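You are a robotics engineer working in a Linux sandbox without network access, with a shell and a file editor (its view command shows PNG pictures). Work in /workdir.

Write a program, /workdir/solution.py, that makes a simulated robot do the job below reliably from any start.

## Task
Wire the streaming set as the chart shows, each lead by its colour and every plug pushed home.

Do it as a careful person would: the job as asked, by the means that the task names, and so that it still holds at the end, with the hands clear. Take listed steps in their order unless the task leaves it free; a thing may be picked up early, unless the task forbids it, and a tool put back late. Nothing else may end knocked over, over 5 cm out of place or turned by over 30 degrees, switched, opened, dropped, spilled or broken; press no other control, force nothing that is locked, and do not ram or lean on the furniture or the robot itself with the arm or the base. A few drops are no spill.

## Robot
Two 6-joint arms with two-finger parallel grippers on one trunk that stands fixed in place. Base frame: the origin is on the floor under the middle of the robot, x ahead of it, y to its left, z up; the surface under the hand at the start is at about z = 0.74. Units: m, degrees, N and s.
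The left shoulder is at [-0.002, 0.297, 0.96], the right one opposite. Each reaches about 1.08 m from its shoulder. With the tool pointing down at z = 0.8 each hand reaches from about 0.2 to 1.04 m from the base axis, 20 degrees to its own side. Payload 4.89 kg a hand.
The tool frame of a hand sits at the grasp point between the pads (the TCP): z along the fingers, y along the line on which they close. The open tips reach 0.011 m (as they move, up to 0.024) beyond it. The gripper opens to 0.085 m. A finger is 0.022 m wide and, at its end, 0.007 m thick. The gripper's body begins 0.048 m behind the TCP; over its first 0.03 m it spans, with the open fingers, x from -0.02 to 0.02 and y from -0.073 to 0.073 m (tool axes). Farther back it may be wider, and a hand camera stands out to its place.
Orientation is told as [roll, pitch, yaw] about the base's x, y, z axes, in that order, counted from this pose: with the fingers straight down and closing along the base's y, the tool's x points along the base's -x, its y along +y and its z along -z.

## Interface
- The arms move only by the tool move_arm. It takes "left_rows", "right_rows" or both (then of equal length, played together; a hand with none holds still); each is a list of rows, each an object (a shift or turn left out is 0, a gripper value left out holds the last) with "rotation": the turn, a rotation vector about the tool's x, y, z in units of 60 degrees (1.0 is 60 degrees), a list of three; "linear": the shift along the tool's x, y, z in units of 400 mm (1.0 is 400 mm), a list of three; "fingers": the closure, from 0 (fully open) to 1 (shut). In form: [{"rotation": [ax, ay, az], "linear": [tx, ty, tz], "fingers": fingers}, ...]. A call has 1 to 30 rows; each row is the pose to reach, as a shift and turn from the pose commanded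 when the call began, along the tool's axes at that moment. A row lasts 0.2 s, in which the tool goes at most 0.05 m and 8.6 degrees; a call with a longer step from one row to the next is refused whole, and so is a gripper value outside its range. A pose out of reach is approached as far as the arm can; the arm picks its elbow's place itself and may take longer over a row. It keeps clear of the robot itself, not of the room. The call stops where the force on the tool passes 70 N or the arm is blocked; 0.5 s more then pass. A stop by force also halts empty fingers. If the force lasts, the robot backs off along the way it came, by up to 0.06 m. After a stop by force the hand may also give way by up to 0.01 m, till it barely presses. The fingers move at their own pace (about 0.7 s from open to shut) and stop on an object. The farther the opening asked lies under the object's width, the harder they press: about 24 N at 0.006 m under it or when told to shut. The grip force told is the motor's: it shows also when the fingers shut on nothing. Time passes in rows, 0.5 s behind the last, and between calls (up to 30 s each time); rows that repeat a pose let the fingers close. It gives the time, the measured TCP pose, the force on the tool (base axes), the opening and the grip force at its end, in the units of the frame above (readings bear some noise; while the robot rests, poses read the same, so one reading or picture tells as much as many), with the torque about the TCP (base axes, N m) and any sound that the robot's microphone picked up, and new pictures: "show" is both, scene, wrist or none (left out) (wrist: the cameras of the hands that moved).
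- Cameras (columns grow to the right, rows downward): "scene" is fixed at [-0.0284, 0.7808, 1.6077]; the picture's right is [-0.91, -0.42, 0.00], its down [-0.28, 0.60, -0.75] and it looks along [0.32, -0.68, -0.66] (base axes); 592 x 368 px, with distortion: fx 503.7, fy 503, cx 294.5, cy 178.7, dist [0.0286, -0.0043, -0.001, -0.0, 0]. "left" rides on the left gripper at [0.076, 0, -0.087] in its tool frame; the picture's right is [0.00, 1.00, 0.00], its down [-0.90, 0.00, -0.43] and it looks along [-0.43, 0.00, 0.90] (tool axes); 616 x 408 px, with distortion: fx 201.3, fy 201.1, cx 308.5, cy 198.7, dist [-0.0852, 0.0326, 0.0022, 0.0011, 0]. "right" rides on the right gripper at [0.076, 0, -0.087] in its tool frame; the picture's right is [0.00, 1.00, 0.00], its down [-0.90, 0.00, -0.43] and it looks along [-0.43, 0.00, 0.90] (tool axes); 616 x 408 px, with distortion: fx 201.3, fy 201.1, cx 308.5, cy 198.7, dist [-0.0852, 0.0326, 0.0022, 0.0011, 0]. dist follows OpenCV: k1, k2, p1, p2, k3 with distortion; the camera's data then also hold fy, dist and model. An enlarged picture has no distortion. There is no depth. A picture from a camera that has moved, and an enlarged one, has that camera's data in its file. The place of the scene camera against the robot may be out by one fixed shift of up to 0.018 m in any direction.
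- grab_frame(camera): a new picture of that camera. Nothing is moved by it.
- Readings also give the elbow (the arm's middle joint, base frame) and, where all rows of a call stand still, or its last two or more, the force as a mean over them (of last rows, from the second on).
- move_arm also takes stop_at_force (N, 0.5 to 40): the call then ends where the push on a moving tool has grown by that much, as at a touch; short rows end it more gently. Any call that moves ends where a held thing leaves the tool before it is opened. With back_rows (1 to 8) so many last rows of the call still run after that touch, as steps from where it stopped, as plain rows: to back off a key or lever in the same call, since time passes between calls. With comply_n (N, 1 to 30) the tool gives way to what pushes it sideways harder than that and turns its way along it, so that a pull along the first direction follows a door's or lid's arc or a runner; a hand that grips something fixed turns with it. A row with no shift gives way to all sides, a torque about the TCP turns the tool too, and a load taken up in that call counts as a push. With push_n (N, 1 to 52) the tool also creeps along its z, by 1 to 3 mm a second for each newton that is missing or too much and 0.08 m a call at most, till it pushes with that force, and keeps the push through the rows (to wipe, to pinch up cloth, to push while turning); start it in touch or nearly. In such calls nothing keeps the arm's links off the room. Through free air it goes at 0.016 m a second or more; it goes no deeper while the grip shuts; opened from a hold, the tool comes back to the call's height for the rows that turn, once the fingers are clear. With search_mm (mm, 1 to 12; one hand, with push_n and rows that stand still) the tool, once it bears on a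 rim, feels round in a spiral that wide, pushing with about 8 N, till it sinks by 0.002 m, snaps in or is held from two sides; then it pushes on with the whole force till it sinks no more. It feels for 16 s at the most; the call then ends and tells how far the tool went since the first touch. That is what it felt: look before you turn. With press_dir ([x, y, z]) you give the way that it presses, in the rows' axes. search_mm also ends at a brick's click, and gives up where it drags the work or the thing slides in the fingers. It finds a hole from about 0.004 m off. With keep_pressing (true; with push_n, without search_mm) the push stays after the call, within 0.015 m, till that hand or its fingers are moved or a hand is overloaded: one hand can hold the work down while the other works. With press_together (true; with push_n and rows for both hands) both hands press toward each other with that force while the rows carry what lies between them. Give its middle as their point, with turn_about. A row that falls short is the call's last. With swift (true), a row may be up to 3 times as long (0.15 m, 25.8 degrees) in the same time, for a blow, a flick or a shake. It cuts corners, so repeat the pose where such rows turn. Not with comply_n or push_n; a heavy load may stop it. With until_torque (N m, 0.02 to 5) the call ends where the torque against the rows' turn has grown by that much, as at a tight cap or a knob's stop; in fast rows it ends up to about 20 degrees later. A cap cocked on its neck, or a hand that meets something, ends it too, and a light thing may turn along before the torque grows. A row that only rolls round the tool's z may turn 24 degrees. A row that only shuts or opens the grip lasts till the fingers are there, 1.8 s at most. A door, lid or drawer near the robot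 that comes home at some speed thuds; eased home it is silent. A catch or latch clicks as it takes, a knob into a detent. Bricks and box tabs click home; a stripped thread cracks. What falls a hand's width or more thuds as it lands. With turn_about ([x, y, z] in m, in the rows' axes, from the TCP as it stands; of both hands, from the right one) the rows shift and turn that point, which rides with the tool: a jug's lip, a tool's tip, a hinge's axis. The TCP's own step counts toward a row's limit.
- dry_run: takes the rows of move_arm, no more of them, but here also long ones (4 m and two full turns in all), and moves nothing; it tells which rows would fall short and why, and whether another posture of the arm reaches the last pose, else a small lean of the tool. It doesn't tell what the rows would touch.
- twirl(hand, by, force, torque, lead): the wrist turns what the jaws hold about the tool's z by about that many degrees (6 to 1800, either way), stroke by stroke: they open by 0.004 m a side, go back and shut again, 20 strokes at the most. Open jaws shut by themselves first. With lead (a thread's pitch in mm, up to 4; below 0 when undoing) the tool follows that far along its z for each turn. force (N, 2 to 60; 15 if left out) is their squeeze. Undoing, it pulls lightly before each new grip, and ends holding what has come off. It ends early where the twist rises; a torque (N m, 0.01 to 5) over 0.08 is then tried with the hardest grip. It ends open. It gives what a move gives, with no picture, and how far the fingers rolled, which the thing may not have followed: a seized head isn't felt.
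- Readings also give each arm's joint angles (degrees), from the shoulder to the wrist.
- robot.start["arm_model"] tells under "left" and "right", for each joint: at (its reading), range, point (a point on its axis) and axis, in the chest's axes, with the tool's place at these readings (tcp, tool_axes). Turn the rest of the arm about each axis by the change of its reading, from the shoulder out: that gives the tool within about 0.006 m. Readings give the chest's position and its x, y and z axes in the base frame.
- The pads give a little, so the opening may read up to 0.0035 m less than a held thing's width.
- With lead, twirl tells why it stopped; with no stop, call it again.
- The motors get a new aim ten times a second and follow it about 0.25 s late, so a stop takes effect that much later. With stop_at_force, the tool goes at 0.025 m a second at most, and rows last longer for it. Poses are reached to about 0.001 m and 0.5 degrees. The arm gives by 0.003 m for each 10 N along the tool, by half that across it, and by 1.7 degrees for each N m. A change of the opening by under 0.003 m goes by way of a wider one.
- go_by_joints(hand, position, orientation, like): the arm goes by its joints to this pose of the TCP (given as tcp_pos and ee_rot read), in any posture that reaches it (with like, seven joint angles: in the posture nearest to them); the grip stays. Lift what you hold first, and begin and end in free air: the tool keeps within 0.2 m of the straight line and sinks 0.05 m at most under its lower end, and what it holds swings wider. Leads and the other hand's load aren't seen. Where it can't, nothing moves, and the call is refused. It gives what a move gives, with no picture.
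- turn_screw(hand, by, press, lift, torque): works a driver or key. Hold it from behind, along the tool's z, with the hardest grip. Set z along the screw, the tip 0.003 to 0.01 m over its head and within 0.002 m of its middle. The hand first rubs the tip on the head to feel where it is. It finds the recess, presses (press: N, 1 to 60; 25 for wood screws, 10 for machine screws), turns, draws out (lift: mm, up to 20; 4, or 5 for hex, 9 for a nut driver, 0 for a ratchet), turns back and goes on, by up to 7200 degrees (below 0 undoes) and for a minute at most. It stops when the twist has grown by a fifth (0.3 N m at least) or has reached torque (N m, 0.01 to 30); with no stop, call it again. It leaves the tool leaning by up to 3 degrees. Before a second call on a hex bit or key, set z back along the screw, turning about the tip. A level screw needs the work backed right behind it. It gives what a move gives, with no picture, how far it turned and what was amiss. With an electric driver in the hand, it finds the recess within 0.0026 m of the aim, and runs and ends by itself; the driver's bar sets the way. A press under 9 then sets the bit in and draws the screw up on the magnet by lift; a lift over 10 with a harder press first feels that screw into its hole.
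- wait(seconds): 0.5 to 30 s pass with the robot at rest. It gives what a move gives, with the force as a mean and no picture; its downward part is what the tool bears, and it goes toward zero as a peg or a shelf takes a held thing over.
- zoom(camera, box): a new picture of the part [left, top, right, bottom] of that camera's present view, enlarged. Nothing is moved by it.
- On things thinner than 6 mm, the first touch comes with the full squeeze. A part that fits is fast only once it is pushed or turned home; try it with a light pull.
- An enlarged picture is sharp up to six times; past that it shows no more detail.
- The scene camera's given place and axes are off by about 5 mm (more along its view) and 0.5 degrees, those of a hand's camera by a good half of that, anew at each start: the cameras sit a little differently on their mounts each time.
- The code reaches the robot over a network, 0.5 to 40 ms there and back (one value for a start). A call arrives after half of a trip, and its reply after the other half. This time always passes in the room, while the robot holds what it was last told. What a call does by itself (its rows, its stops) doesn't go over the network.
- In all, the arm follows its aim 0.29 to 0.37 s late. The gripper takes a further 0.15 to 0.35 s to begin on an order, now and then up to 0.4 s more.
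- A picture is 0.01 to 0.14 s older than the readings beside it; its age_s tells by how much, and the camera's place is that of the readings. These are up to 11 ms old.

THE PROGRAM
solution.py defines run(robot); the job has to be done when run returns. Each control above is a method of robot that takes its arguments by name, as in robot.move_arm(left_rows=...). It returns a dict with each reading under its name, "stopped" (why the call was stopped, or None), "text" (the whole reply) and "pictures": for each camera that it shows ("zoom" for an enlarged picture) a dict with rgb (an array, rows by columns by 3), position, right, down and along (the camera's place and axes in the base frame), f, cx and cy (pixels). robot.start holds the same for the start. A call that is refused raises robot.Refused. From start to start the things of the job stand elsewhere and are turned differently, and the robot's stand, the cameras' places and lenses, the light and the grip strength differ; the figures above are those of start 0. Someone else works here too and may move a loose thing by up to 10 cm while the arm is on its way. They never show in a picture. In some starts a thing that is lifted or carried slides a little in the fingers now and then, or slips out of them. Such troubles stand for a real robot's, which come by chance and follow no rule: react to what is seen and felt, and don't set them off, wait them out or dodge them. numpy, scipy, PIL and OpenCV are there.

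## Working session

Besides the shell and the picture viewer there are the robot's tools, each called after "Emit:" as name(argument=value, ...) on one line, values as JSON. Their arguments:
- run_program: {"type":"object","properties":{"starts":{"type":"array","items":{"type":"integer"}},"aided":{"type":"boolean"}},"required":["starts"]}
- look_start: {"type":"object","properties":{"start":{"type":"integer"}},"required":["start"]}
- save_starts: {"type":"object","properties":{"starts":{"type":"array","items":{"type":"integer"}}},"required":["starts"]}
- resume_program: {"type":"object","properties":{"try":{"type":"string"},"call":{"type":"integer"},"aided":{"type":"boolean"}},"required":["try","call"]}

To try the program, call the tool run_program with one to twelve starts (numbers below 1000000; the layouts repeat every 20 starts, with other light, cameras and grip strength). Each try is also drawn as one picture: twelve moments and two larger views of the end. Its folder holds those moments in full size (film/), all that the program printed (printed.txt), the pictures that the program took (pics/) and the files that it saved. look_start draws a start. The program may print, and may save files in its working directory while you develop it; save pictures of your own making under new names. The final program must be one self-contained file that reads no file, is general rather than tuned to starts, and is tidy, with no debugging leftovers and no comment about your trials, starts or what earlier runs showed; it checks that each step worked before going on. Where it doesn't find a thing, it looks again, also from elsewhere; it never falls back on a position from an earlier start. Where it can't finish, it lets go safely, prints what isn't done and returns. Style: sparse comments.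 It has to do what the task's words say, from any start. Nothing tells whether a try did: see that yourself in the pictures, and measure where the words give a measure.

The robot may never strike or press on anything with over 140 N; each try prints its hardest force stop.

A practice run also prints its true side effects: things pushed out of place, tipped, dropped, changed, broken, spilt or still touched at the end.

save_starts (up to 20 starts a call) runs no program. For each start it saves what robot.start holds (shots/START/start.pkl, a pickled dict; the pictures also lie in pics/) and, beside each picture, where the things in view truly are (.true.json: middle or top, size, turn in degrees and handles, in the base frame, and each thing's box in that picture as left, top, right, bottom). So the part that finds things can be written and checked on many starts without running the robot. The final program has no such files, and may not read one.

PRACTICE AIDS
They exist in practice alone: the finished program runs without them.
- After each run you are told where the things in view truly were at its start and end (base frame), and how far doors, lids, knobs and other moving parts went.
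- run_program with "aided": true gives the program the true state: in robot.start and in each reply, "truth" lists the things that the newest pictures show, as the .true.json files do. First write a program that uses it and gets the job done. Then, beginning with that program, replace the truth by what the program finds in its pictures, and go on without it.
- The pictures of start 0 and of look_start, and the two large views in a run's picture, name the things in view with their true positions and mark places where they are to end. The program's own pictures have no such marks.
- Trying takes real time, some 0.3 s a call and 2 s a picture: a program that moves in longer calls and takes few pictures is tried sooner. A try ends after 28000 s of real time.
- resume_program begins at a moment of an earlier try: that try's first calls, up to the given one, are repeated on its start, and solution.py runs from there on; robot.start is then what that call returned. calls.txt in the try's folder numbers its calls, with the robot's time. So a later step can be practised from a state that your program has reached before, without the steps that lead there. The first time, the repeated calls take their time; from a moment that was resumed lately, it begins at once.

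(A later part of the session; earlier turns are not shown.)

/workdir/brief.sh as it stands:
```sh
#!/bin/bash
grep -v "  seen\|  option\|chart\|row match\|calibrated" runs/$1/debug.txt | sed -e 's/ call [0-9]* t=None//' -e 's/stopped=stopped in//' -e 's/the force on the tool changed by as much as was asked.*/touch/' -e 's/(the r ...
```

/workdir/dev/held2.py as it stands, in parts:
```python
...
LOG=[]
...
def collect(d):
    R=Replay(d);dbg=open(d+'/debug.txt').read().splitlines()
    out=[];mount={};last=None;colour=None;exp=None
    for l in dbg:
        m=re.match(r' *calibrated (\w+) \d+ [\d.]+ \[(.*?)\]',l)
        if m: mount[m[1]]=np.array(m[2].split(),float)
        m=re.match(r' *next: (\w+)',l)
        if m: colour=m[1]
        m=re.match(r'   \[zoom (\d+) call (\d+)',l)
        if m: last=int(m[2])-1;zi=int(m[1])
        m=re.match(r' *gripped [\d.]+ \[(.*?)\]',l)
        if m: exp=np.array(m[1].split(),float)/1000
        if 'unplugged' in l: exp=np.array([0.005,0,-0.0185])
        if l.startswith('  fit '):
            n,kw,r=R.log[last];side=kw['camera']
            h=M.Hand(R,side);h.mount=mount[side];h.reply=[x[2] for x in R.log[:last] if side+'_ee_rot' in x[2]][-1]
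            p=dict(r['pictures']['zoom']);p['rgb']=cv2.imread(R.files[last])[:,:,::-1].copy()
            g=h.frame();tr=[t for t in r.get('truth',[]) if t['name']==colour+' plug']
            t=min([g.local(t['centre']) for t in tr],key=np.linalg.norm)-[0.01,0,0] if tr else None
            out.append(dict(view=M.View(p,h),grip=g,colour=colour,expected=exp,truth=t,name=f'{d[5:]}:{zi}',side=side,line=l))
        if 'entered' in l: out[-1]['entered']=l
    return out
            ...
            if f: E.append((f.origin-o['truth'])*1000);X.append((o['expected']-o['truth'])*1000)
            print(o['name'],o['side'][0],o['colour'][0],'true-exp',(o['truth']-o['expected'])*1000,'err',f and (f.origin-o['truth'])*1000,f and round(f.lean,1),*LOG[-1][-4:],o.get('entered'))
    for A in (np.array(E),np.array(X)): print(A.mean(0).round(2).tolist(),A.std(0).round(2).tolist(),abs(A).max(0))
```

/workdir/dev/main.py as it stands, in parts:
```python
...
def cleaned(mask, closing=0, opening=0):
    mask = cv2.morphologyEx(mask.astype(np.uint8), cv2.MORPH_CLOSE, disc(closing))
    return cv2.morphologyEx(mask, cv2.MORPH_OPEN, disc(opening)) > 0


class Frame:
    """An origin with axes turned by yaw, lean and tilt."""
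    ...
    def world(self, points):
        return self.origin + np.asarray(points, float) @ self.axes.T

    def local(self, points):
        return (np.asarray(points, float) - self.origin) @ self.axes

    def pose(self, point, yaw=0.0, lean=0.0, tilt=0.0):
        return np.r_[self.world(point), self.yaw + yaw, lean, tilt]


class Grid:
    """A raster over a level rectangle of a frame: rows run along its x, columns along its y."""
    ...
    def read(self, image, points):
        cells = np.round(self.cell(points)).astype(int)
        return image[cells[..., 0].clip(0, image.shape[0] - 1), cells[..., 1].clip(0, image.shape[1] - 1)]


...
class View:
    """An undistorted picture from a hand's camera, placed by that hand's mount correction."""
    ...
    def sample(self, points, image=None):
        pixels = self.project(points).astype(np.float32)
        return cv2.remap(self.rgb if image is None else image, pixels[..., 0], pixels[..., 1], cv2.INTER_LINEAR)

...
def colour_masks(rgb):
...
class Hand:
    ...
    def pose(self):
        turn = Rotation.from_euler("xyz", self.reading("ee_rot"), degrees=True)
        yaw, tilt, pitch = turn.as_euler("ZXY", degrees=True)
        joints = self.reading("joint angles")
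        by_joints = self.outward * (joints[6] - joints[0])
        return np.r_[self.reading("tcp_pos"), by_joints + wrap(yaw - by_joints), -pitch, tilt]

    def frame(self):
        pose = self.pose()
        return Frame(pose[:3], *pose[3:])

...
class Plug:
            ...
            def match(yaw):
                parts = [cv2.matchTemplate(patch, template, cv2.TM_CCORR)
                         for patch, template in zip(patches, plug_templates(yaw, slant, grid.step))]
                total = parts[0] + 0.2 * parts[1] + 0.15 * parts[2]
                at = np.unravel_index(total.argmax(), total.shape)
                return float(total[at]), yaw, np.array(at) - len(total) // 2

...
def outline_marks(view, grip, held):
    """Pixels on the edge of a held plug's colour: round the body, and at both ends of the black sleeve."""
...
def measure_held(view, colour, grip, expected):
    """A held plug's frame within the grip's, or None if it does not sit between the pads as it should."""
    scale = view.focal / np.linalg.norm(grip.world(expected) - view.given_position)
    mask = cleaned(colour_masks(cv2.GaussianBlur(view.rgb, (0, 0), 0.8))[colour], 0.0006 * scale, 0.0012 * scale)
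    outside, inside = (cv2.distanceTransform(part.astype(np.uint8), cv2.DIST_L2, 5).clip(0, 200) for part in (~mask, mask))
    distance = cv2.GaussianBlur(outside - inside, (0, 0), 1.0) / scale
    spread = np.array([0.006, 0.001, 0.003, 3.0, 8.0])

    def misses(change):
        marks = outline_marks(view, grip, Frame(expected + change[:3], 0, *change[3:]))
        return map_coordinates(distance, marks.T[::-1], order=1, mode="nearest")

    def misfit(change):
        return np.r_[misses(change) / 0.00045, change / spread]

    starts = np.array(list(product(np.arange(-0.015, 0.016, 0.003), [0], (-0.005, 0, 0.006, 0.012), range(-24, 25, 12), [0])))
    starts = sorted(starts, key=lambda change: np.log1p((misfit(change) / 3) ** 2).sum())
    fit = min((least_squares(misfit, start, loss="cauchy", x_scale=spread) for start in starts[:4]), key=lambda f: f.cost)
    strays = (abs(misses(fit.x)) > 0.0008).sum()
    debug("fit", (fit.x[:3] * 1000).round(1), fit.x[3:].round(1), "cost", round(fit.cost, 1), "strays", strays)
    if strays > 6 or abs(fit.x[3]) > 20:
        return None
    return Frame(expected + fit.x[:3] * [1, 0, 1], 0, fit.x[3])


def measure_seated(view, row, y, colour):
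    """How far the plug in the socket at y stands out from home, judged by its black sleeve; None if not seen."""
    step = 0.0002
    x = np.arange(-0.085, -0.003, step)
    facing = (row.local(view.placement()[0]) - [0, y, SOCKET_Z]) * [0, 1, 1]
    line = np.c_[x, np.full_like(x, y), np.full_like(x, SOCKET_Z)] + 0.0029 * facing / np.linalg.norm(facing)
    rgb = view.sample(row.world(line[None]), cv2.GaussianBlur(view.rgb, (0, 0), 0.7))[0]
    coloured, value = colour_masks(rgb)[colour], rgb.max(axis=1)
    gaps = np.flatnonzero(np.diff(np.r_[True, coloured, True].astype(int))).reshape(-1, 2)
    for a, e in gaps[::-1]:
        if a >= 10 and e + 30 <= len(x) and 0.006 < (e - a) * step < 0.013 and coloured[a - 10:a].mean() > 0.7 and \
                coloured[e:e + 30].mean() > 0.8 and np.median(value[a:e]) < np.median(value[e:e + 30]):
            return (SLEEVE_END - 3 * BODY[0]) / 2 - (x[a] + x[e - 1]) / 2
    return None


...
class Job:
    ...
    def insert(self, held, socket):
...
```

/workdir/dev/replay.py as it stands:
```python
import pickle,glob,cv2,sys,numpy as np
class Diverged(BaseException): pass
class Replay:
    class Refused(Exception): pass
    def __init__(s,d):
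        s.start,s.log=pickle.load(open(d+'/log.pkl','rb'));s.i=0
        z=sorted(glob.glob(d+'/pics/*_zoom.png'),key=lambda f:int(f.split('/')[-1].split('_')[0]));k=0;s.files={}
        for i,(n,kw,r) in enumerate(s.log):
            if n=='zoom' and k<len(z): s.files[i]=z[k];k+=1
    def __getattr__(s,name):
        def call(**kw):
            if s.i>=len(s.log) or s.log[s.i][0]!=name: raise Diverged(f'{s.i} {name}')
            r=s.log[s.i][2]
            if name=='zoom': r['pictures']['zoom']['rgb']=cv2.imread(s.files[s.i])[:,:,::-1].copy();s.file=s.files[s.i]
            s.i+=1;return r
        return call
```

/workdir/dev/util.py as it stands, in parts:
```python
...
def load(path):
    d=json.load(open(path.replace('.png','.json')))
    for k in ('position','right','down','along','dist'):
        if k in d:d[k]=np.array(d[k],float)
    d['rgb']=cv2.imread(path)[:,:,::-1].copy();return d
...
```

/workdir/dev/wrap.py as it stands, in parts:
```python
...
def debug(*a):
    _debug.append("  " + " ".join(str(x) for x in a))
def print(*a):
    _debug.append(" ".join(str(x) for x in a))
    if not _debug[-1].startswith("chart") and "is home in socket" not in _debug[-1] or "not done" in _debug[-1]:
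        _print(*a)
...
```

```bash
cd /workdir && python3 - <<'E'
import re
s=open('dev/main.py').read()
old=s[s.index("    spread = np.array([0.006, 0.001, 0.003, 3.0, 8.0])"):s.index("def measure_seated")]
new='''    # What is fitted: the plug's shift, its lean and tilt, and how far its colour bleeds over its edge.
    spread = np.array([0.006, 0.001, 0.0012, 3.0, 8.0, 0.0003])

    def misses(change):
        marks = outline_marks(view, grip, Frame(expected + change[:3], 0, *change[3:5]))
        return map_coordinates(distance, marks.T[::-1], order=1, mode="nearest") + change[5]

    def misfit(change):
        return np.r_[misses(change) / 0.00045, change / spread]

    starts = np.array(list(product(np.arange(-0.015, 0.016, 0.003), [0], (-0.005, 0, 0.006, 0.012), range(-24, 25, 12), [0], [0])))
    starts = sorted(starts, key=lambda change: np.log1p((misfit(change) / 3) ** 2).sum())
    fit = min((least_squares(misfit, start, loss="cauchy", x_scale=spread) for start in starts[:4]), key=lambda f: f.cost)
    strays = (abs(misses(fit.x)) > 0.0008).sum()
    debug("fit", (fit.x[[0, 1, 2, 5]] * 1000).round(1), fit.x[3:5].round(1), "cost", round(fit.cost, 1), "strays", strays)
    if strays > 6 or abs(fit.x[3]) > 20:
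        return None
    return Frame(expected + fit.x[:3], 0, fit.x[3])


'''
s=s.replace(old,new)
open('dev/main.py','w').write(s)
s=open('dev/held2.py').read()
s=s.replace("exp=np.array(m[1].split(),float)/1000","exp=np.array(m[1].split(),float)/1000+[0,0,0.0007]").replace("*LOG[-1][-4:]","*LOG[-1][1:]")
open('dev/held2.py','w').write(s)
E
python3 dev/held2.py runs/012_* runs/013_* | cut -c1-170
```

```text
012_start12:17 l b true-exp [-0.5 -0.2 -0.1] err [-0.1  1.2  0.1] -0.1 [-0.6  1.   0.   0. ] [-0.1 -0. ] cost 1.0 strays 0   entered True 11.1 4.7
012_start12:22 l b true-exp [-1.5  0.   0.4] err [-0.1  1.  -0.6] 0.4 [-1.6  1.  -0.2  0. ] [ 0.4 -2.1] cost 2.4 strays 0   entered True 10.9 5.4
012_start12:27 l y true-exp [ 0.4 -0.6  0.2] err [-1.1  1.7  0.2] -0.8 [-0.7  1.1  0.4  0.2] [-0.8 -0.5] cost 2.0 strays 0   entered True 9.8 3.9
012_start12:32 l y true-exp [-0.4  0.5  0.4] err [-1.3  0.6  0.2] -0.9 [-1.8  1.1  0.6  0.1] [-0.9 -2.1] cost 1.8 strays 0   entered True 10.2 7.3
012_start12:37 l r true-exp [-0.6  1.7  0.8] err [-0.6  0.7 -0.3] -0.2 [-1.1  2.4  0.6  0.1] [-0.2 18.1] cost 4.1 strays 0   entered True 10.2 5.1
012_start12:43 l r true-exp [-0.4  0.4  0.8] err [-0.7  0.8  1.8] -7.3 [-1.1  1.3  2.6  0.2] [-7.3 -1.4] cost 2.9 strays 0   entered True 9.8 7.9
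012_start12:48 l g true-exp [ 0.3 -0.4  0.6] err [-0.4  1.2 -0.5] 0.4 [-0.1  0.8  0.1  0. ] [ 0.4 -0.8] cost 0.6 strays 0   entered True 10.6 4.3
012_start12:53 l g true-exp [-0.5  0.5 -0.1] err [-0.2  0.4 -0.4] -0.2 [-0.7  1.  -0.5  0. ] [-0.2 -2.2] cost 1.3 strays 0   entered True 10.6 4.3
012_start18:17 l b true-exp [-1.1 -0.8 -0.3] err [ 0.2 -0.1 -1. ] 0.3 [-0.9 -0.9 -1.3 -0.1] [0.3 0.4] cost 1.6 strays 0   entered True 11.1 2.5
012_start18:22 l b true-exp [-0.6  0.1  0.2] err [ 0.4 -0.8 -0.9] 0.3 [-0.2 -0.7 -0.8 -0. ] [ 0.3 -1.5] cost 1.0 strays 0   entered True 11.3 3.6
012_start18:27 l y true-exp [-0.5 -0.5 -0.2] err [-0.5  0.2  0.2] -1.0 [-1.1 -0.3 -0.   0. ] [-1.  -0.9] cost 0.8 strays 0   entered True 11.3 5.8
012_start18:32 l y true-exp [-1.  -0.5  1.2] err [-0.8 -0.2  2.6] -10.3 [-1.8 -0.7  3.8 -0.1] [-10.3   0.5] cost 4.3 strays 0   entered True 11.1 5.8
012_start18:37 l r true-exp [-1.2 -0.1  0. ] err [-0.7 -0.4 -0.1] -0.7 [-1.9 -0.5 -0.1 -0. ] [-0.7 -0.9] cost 0.8 strays 0   entered True 11.2 2.9
012_start18:43 l r true-exp [ 1.1 -0.3 -0.3] err [-0.3 -0.3  0.5] -2.5 [ 0.8 -0.6  0.1  0.1] [-2.5 -0.5] cost 0.8 strays 0   entered True 10.6 4.3
012_start18:48 l g true-exp [ 0.8  0.1 -0.2] err [-0.1 -0.5 -0.7] -0.2 [ 0.7 -0.4 -0.9 -0.1] [-0.2 -0.5] cost 0.6 strays 0   entered True 11.4 1.6
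012_start18:53 l g true-exp [-1.8  0.   0. ] err [ 0.4 -0.5 -0.8] 0.2 [-1.4 -0.5 -0.8 -0. ] [ 0.2 -0.5] cost 0.7 strays 0   entered True 11.7 3.9
013_start1:17 l g true-exp [ 0.4 -0.5  0.3] err [-0.3  1.4 -0.2] -0.5 [0.1 0.9 0.1 0. ] [-0.5 -0.5] cost 0.8 strays 0   entered True 10.9 4.5
013_start1:22 r g true-exp [-0.4 -0.3  0. ] err [-0.8  0.6 -0. ] -0.4 [-1.2  0.3 -0.  -0. ] [-0.4 -0.6] cost 0.7 strays 0   entered True 10.5 2.7
013_start1:27 l r true-exp [ 1.1  0.2 -1. ] err [-1.1  0.6  1.1] -0.6 [0.  0.8 0.1 0. ] [-0.6 -1.6] cost 0.7 strays 0   entered True 10.9 4.5
013_start1:37 r r true-exp [-0.7 -0.   0.9] err [-0.5 -0.1 -0. ] 3.3 [-1.2 -0.1  0.9  0.1] [ 3.3 -0.7] cost 1.3 strays 0   entered True 10.5 7.2
013_start1:42 l b true-exp [ 0.  -0.4 -0.6] err [ 0.5  1.2 -0.7] 2.4 [ 0.6  0.8 -1.3 -0. ] [ 2.4 -1.1] cost 1.3 strays 0   entered False 2.5 2.4
013_start1:47 l b true-exp [ 0.1 -0.1  0. ] err [ 0.7  1.  -0.5] 0.4 [ 0.8  0.9 -0.5  0.1] [ 0.4 -1.6] cost 1.0 strays 0   entered True 10.9 3.9
013_start1:53 l y true-exp [-1.4 -0.3  0.2] err [-0.5  1.   0.9] -0.7 [-2.   0.6  1.1  0.1] [-0.7 -2.9] cost 2.0 strays 0   entered True 10.3 5.6
013_start1:58 l y true-exp [ 0.6 -0.6  0.4] err [-0.6  1.3  0.6] -1.1 [-0.   0.8  1.   0.1] [-1.1 -1.2] cost 2.0 strays 0   entered True 10.2 6.6
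013_start10:17 l b true-exp [-0.7  0.   0.6] err [ 0.4  0.2 -0.7] 0.6 [-0.3  0.2 -0.   0. ] [ 0.6 -1.4] cost 1.3 strays 0   entered True 10.8 5.5
013_start10:22 l b true-exp [-0.1 -0.5  0.8] err [ 0.3  0.4 -1.3] -0.3 [ 0.2 -0.  -0.4  0.1] [-0.3 -1.3] cost 1.1 strays 0   entered True 10.8 3.5
013_start10:28 l y true-exp [-0.1 -0.   0.4] err [-0.3  0.1  0.5] -1.5 [-0.4  0.1  0.8  0.1] [-1.5 -2.4] cost 1.7 strays 0   entered True 9.9 8.2
013_start10:33 l y true-exp [ 0.1 -0.3  0.8] err [-0.5  0.2  0. ] -0.6 [-0.5 -0.   0.8  0.1] [-0.6 -1.9] cost 1.9 strays 0   entered True 9.9 6.3
013_start10:38 l r true-exp [-0.2 -0.1  0.6] err [-0.1  0.3  0.1] -0.1 [-0.3  0.2  0.7  0.1] [-0.1 -1.8] cost 0.8 strays 0   entered True 10.5 4.9
013_start10:44 l r true-exp [0.4 0.3 1.4] err [-1.7 -0.4  0.4] -0.1 [-1.3 -0.2  1.8  0.1] [-0.1 -0.3] cost 1.3 strays 0   entered True 10.1 7.6
013_start10:49 l g true-exp [ 0.4 -0.2  0.8] err [ 0.  -0.2 -0.8] 0.0 [ 0.5 -0.4 -0.   0. ] [ 0.  -0.2] cost 0.5 strays 0   entered True 11.2 4.2
013_start10:54 r g true-exp [-0.8 -0.6  0.3] err [ 0.7  1.2 -0.2] 0.7 [-0.1  0.6  0.1  0.1] [ 0.7 -0.4] cost 0.4 strays 0   entered True 11.9 3.0
013_start13:17 l b true-exp [ 0.9 -0.7 -0.2] err [-0.2  1.   0.6] 0.1 [0.7 0.2 0.4 0.1] [  0.1 -14.1] cost 5.2 strays 3   entered False -0.3 2.1
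013_start13:22 l b true-exp [-1.5 -0.1  0.1] err [ 0.3  1.1 -0.2] -0.0 [-1.2  1.  -0.1  0. ] [-0.  -0.8] cost 0.9 strays 0   entered True 10.9 4.3
013_start13:34 l y true-exp [-0.1  0.3 -0.2] err [ 6.1  0.7 -5.3] 9.8 [ 6.   1.  -5.5 -0.8] [9.8 6.7] cost 12.5 strays 3 None
013_start13:35 l y true-exp [ 0.9 -0.  -0.6] err [-1.6  0.6  1.8] -1.1 [-0.6  0.6  1.3  0. ] [-1.1 -0.4] cost 2.5 strays 1   entered True 9.6 5.2
013_start13:40 l y true-exp [-1.3  0.5 -0.2] err [-1.1  0.3  2.4] -1.9 [-2.4  0.9  2.2  0.1] [-1.9 -0.9] cost 2.6 strays 0   entered True 9.0 7.9
013_start13:45 r r true-exp [ 0.2  0.  -0.3] err [-1.1  1.   0.6] 0.1 [-0.9  1.   0.3  0.1] [ 0.1 -1.3] cost 0.9 strays 0   entered True 10.7 4.6
013_start13:50 r r true-exp [ 1.2  0.  -0.4] err [-1.9  0.8  0.3] -1.3 [-0.7  0.8 -0.2  0.1] [-1.3 -0.4] cost 0.8 strays 0   entered True 10.3 5.4
013_start13:55 r g true-exp [-1.4  0.4 -0.8] err [ 0.3  0.4 -0.1] 0.1 [-1.2  0.8 -0.8  0. ] [ 0.1 -1.7] cost 1.0 strays 0   entered True 11.3 5.8
013_start13:65 l g true-exp [-0.5 -0.4  0.9] err [-0.9  1.1  0.1] 1.0 [-1.4  0.7  1.   0. ] [ 1.  -1.7] cost 1.1 strays 0   entered True 10.8 6.9
013_start13:70 l g true-exp [ 1.1  0.4 -0.1] err [-0.7  0.3  0.5] 0.1 [0.5 0.7 0.4 0.1] [ 0.1 -0.5] cost 0.8 strays 0   entered True 10.2 4.4
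013_start3:17 l b true-exp [-0.9 -0.2  0.5] err [ 1.2  0.7 -1.6] 3.6 [ 0.3  0.5 -1.1 -0.1] [ 3.6 -1. ] cost 1.8 strays 0   entered True 11.0 3.1
013_start3:22 l b true-exp [-0.4  0.4  0.4] err [ 0.7  0.1 -1.2] 0.7 [ 0.3  0.4 -0.8 -0.1] [ 0.7 -1.3] cost 1.1 strays 0   entered True 10.8 2.7
013_start3:27 r y true-exp [-0.2  0.4 -0. ] err [-2.2  0.1  1.6] -1.6 [-2.4  0.5  1.6  0.1] [-1.6 -0.9] cost 2.2 strays 0   entered True 9.9 7.3
013_start3:32 l y true-exp [-0.8  0.4 -0.8] err [-0.1 -0.   0.8] -1.1 [-0.8  0.4  0.   0.1] [-1.1 -1.3] cost 1.2 strays 0   entered True 10.0 3.4
013_start3:37 l r true-exp [ 0.5 -0.2  0.4] err [-0.1  0.8  0.1] -0.7 [0.4 0.6 0.4 0. ] [-0.7  1.4] cost 1.0 strays 0   entered True 10.4 6.9
013_start3:42 r r true-exp [ 0.9 -0.2  0.3] err [-0.8  0.6  0.2] 0.8 [0.1 0.4 0.6 0.1] [ 0.8 -1. ] cost 0.9 strays 0   entered True 10.9 5.1
013_start3:47 r g true-exp [-0.6 -0.3 -0.6] err [ 0.4  0.5 -0. ] 0.7 [-0.2  0.2 -0.6  0. ] [ 0.7 -2.4] cost 0.9 strays 0   entered True 11.7 2.2
013_start3:57 l g true-exp [-2.4  0.1  0.2] err [ 0.4 -0.  -0.9] 3.5 [-1.9  0.1 -0.7 -0.1] [ 3.5 -0.6] cost 1.0 strays 0   entered True 10.8 3.2
013_start3:62 r g true-exp [-0.2  0.   0. ] err [-0.5  0.3 -0.4] 0.3 [-0.7  0.3 -0.3  0. ] [ 0.3 -0.1] cost 0.4 strays 0   entered True 11.0 3.6
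013_start7:17 l b true-exp [-0.7  0.3  0.3] err [ 0.9 -0.9 -1.2] 0.9 [ 0.1 -0.6 -0.9  0. ] [ 0.9 -1.2] cost 1.3 strays 0   entered True 11.4 4.0
013_start7:22 l b true-exp [-0.2  0.3  0.6] err [ 1.  -0.9 -1. ] 0.5 [ 0.8 -0.6 -0.5 -0. ] [ 0.5 -1. ] cost 1.0 strays 0   entered True 10.9 3.0
013_start7:27 l y true-exp [-0.9 -0.2  0.1] err [ 0.4 -0.9  0.2] -0.4 [-0.5 -1.1  0.3  0. ] [-0.4  0.9] cost 1.8 strays 0   entered True 11.0 4.4
013_start7:32 l y true-exp [ 0.2 -0.2  0.6] err [ 0.  -0.6  0.1] -1.0 [ 0.2 -0.7  0.7  0.1] [-1.  -0.8] cost 1.2 strays 0   entered True 10.1 8.4
013_start7:37 l r true-exp [-0.1  0.6 -0.3] err [ 0.2 -0.2  0.4] -0.5 [0.1 0.4 0.1 0. ] [-0.5 12.4] cost 1.6 strays 0   entered True 10.2 4.0
013_start7:42 l r true-exp [ 0.5 -0.5  0.5] err [ 0.6 -0.  -0.9] 0.2 [ 1.1 -0.5 -0.4  0.1] [0.2 0.4] cost 1.1 strays 0   entered True 10.8 5.5
013_start7:47 l g true-exp [ 1.5 -0.1  0.3] err [ 0.9 -0.5 -2.2] 5.1 [ 2.4 -0.6 -1.9  0. ] [ 5.1 -0.6] cost 1.9 strays 0   entered True 11.6 5.0
013_start7:52 l g true-exp [-0.7  0.5  0.5] err [ 1.1 -0.9 -1.3] 0.1 [ 0.4 -0.4 -0.8  0. ] [ 0.1 -0.1] cost 0.7 strays 0   entered True 10.8 3.5
013_start8:17 r b true-exp [-0.8  0.3 -0.9] err [ 0.  -0.8  1.3] 0.1 [-0.8 -0.5  0.5  0.1] [ 0.1 -0.4] cost 0.9 strays 0   entered False 1.9 0.9
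013_start8:22 r b true-exp [ 0.6 -0.1  0.2] err [-0.2 -0.4  0.2] 0.5 [ 0.4 -0.5  0.5  0.1] [ 0.5 -0.8] cost 0.9 strays 0   entered True 10.5 5.5
013_start8:27 r y true-exp [ 0.1 -0.  -0. ] err [-1.4 -0.8  2. ] -0.9 [-1.3 -0.8  2.   0.1] [-0.9 -0.8] cost 2.1 strays 0   entered False -1.5 3.1
013_start8:35 l y true-exp [-0.2 -0.1  0.1] err [-0.8 -0.5  1. ] -1.1 [-1.  -0.5  1.1  0.1] [-1.1 -0.8] cost 2.0 strays 0   entered True 10.5 6.5
013_start8:40 l y true-exp [ 0.2  0.4 -0.3] err [-1.6 -0.8  1.2] -1.7 [-1.4 -0.4  0.9  0.1] [-1.7 -1.7] cost 1.8 strays 0   entered True 9.7 8.4
013_start8:45 l r true-exp [ 0.3 -0.2 -0.4] err [-2.1 -0.7  1.5] -1.1 [-1.8 -0.9  1.1  0.1] [-1.1 -0.1] cost 1.6 strays 0   entered True 10.1 6.9
013_start8:50 r r true-exp [ 0.3 -0.1 -0.3] err [-0.8 -0.3  2. ] -0.8 [-0.5 -0.4  1.7  0.1] [-0.8 -0.1] cost 1.4 strays 0   entered False -1.8 2.1
013_start8:55 r g true-exp [-0.1  0.1 -0.3] err [-0.  -0.9  0.9] -0.6 [-0.1 -0.9  0.6  0.1] [-0.6  1. ] cost 0.8 strays 0   entered True 10.7 6.8
[-0.2, 0.21, 0.04] [1.1, 0.69, 1.17] [6.1 1.7 5.3]
[0.2, 0.03, -0.13] [0.78, 0.4, 0.49] [2.4 1.7 1.4]
```

```bash
cd /workdir && cat > dev/calerr.py <<'E'
import sys,re,pickle,numpy as np
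sys.path.insert(0,'dev')
from held2 import *
np.set_printoptions(suppress=True,precision=2,linewidth=200)
for d in sys.argv[1:]:
    s,log=pickle.load(open(d+'/log.pkl','rb'))
    pl={}
    for n,kw,r in log[-12:]:
        for t in r.get('truth',[]):
            if t['name'].endswith(' plug') and abs(t['centre'][2]-0.78)<0.003: pl[round(t['centre'][1],2)]=t['centre']
    P=np.array(list(pl.values()))
    fits={}
    for o in collect(d):
        f=M.measure_held(o['view'],o['colour'],o['grip'],o['expected'])
        if f and o['truth'] is not None: fits.setdefault(o['side'],[]).append(f.origin-o['truth'])
    for l in open(d+'/debug.txt'):
        m=re.match(r' *calibrated (\w+) \d+ ([\d.]+) \[(.*?)\] \[(.*?)\] ([-\d.]+) \[(.*?)\]',l)
        if m:
            row=M.Frame(np.array(m[4].split(),float),float(m[5]));ys=np.array(m[6].split(),float)
            L=row.local(P);k=abs(L[:,1:2]-ys).argmin(1)
            e=np.c_[-0.006-L[:,0],ys[k]-L[:,1],0.04-L[:,2]]
            print(d,m[1],m[2],'socket est-true',e.mean(0)*1000,'held est-true',np.median(fits[m[1]],0)*1000 if m[1] in fits else None)
E
python3 dev/calerr.py runs/012_* runs/013_*
```

```text
runs/012_start12 right 0.063 socket est-true [-0.43  0.1  -0.1 ] held est-true None
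runs/012_start12 left 0.06 socket est-true [ 0.07  0.89 -0.9 ] held est-true [-0.5   0.91 -0.09]
runs/012_start18 right 0.099 socket est-true [ 0.62 -0.29 -0.5 ] held est-true None
runs/012_start18 left 0.094 socket est-true [ 0.12 -0.49 -0.2 ] held est-true [-0.17 -0.34 -0.39]
runs/013_start1 right 0.068 socket est-true [ 0.1   0.01 -0.1 ] held est-true [-0.66  0.26 -0.02]
runs/013_start1 left 0.128 socket est-true [ 0.2   0.58 -0.8 ] held est-true [-0.4   1.08  0.18]
runs/013_start10 right 0.054 socket est-true [ 0.08  0.7  -0.  ] held est-true [ 0.68  1.16 -0.19]
runs/013_start10 left 0.067 socket est-true [ 0.38 -0.01 -1.3 ] held est-true [-0.1   0.16  0.  ]
runs/013_start13 right 0.097 socket est-true [-0.13  0.7  -0.1 ] held est-true [-1.11  0.78  0.26]
runs/013_start13 left 0.093 socket est-true [ 0.48  0.69 -0.6 ] held est-true [-0.65  0.67  0.54]
runs/013_start3 right 0.077 socket est-true [-0.65  0.41 -0.  ] held est-true [-0.69  0.39  0.11]
runs/013_start3 left 0.074 socket est-true [ 0.75  0.58 -0.6 ] held est-true [ 0.45  0.08 -0.91]
runs/013_start7 right 0.112 socket est-true [ 0.05  0.81 -0.8 ] held est-true None
runs/013_start7 left 0.115 socket est-true [ 0.85 -0.39 -0.8 ] held est-true [ 0.72 -0.71 -0.95]
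runs/013_start8 right 0.099 socket est-true [ 0.78 -0.23 -0.3 ] held est-true [-0.21 -0.8   1.32]
runs/013_start8 left 0.102 socket est-true [ 0.18 -0.46 -0.5 ] held est-true [-1.55 -0.7   1.23]
```

```bash
cd /workdir && cat > /tmp/t.py <<'E'
import sys;sys.path.insert(0,'dev')
from held2 import *
d='runs/013_start1';R=Replay(d)
dbg=open(d+'/debug.txt').read()
last=int(re.search(r'zoom 32 call (\d+)',dbg)[1])-1
n,kw,r=R.log[last];side=kw['camera']
h=M.Hand(R,side);h.mount=np.array(re.search(r'calibrated %s \d+ [\d.]+ \[(.*?)\]'%side,dbg)[1].split(),float);h.reply=[x[2] for x in R.log[:last] if side+'_ee_rot' in x[2]][-1]
p=dict(r['pictures']['zoom']);p['rgb']=cv2.imread(R.files[last])[:,:,::-1].copy()
v=M.View(p,h);g=h.frame();held=np.array([3.1,0,-21.1])/1000
grid=M.Grid(M.Frame(g.world(held+[0,0,0.008]),g.yaw),(-0.012,0.010),(-0.009,0.009),0.0005)
rgb=v.sample(grid.points);m=M.colour_masks(rgb)
print({k:(x.sum(),M.cleaned(x,0,3).sum()) for k,x in m.items()})
im=np.hstack([rgb]+[np.dstack([x*255]*3) for x in m.values()]).clip(0,255).astype(np.uint8)
im=cv2.resize(im,None,fx=5,fy=5,interpolation=0)
o=np.zeros((p['rgb'].shape[0]+im.shape[0],max(im.shape[1],p['rgb'].shape[1]),3),np.uint8);o[:im.shape[0],:im.shape[1]]=im;o[im.shape[0]:,:p['rgb'].shape[1]]=p['rgb']
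cv2.imwrite('v/a.png',o[:,:,::-1]);print(rgb[::8,18])
E
python3 /tmp/t.py
```

```text
{'red': (np.int64(787), np.int64(783)), 'green': (np.int64(0), np.int64(0)), 'blue': (np.int64(3), np.int64(0)), 'yellow': (np.int64(123), np.int64(94))}
[[ 75.25638   30.710938  29.980228]
 [ 24.619652  25.429688  25.114449]
 [ 29.706877  30.5625    30.811531]
 [ 21.210506  21.777344  22.161041]
 [ 53.576794  12.160156   8.579944]
 [146.63452   92.83594   91.298225]]
```

View /workdir/v/a.png

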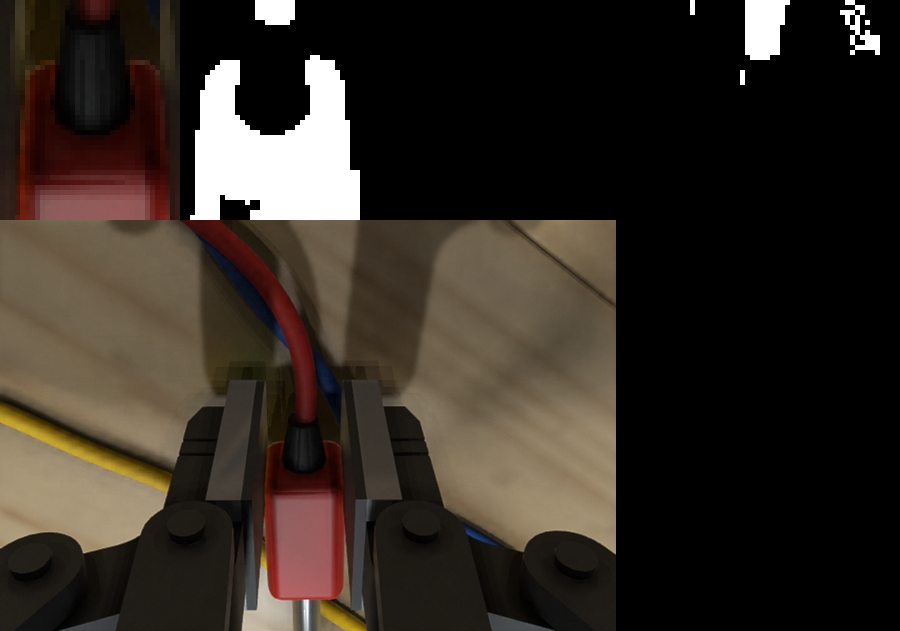

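```bash
cd /workdir && cat >> /tmp/t.py <<'E'
for t in r['truth']:
    if t['name']=='red plug': print(g.local(t['centre'])*1000,t)
print(h.pose())
for k in range(last-8,last+1):
    n,kw,rr=R.log[k];print(k,n,rr.get('time_s'),rr.get(side+'_tcp_pos'),rr.get(side+'_force'),rr.get(side+'_finger_gap'),[(t['centre'],t['yaw'],t['tilt']) for t in rr.get('truth',[]) if t['name']=='red plug'])
f=M.measure_held(v,'red',g,held);print(f and f.origin,LOG[-1])
E
python3 /tmp/t.py | tail -16 | cut -c1-260;  ./brief.sh 013_start1 | sed -n 5,6p | cut -c1-600
```

```text
 [ 53.576794  12.160156   8.579944]
 [146.63452   92.83594   91.298225]]
[ 31.20761124   0.27181753 -18.35404903] {'name': 'red plug', 'centre': [0.276, -0.066, 0.75], 'size': [0.016, 0.016, 0.072], 'yaw': -138.0, 'tilt': 88, 'foot_top_z': [0.74, 0.759]}
[-284.21944039 -115.0307865    11.9953266 ] {'name': 'red plug', 'centre': [0.463, 0.213, 0.78], 'size': [0.016, 0.016, 0.072], 'yaw': 63.0, 'tilt': 90, 'foot_top_z': [0.772, 0.788]}
[ 3.01100000e-01 -4.74000000e-02  7.68300000e-01 -1.43900175e+02
  1.00000152e-01 -9.99998477e-02]
102 zoom None None None None [([0.292, -0.056, 0.75], 148.0, 84), ([0.463, 0.213, 0.78], 62.0, 90)]
103 zoom None None None None [([0.292, -0.056, 0.75], 148.0, 84), ([0.463, 0.213, 0.78], 62.0, 90)]
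104 move_arm 233.3 [0.2511, -0.085, 0.8644] [0.5, -1.0, 0.1] 0.0277 [([0.292, -0.056, 0.75], 148.0, 84), ([0.463, 0.213, 0.78], 62.0, 90)]
105 zoom None None None None [([0.292, -0.056, 0.75], 148.0, 84), ([0.463, 0.213, 0.78], 62.0, 90)]
106 dry_run None None None None [([0.292, -0.056, 0.75], 148.0, 84), ([0.463, 0.213, 0.78], 62.0, 90)]
107 move_arm 235.7 [0.3, -0.0482, 0.7924] [0.9, -0.4, -0.4] 0.0277 [([0.292, -0.056, 0.75], 148.0, 84), ([0.463, 0.213, 0.78], 62.0, 90)]
108 move_arm 237.3 [0.3011, -0.0474, 0.7684] [-0.6, -0.1, -0.4] 0.0277 [([0.29, -0.066, 0.75], 159.0, 91), ([0.463, 0.213, 0.78], 62.0, 90)]
109 move_arm 239.2 [0.3011, -0.0474, 0.7683] [-0.1, -0.6, -0.7] 0.016 [([0.276, -0.066, 0.75], -138.0, 88), ([0.463, 0.213, 0.78], 63.0, 90)]
110 zoom None None None None [([0.276, -0.066, 0.75], -138.0, 88), ([0.463, 0.213, 0.78], 63.0, 90)]
[ 0.01860419  0.0003381  -0.01608098] ('fit', array([15.5,  0.3,  5. ,  0. ]), array([-3.3, -2.9]), 'cost', np.float64(5.5), 'strays', np.int64(0))
 next: red [-0.172 -0.036] 3 left [-0.12 0.06 0.2 0. ] 0.0 None;{31} sighted [-0.171 -0.035] -144 1.16; grasp [0.0, 0.0, 0.0, 0.028, 0.0047] ; gripped 0.016 [ 3.1 0. -21.1] 0.9;{32}red plug: another lead is between the fingers;{33}{34}
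 next: red [-0.184 -0.055] 3 right [-0.12 0.06 0.2 0. ] 1.6 None;{35} sighted [-0.183 -0.055] -90 1.24; grasp [0.0, 0.0, 0.0, 0.028, 0.0047] ; gripped 0.016 [ 3.2 -0. -20.9] 1.2;{36}{37} fit [-1.6 -0.1 2.1] [ 2.9 -0.6] cost 1.3 strays 0; entered True 10.5 7.2; pushed True 18.4;{38} stands out 3 0.4;red plug is home in socket 4;{39}{40}
```

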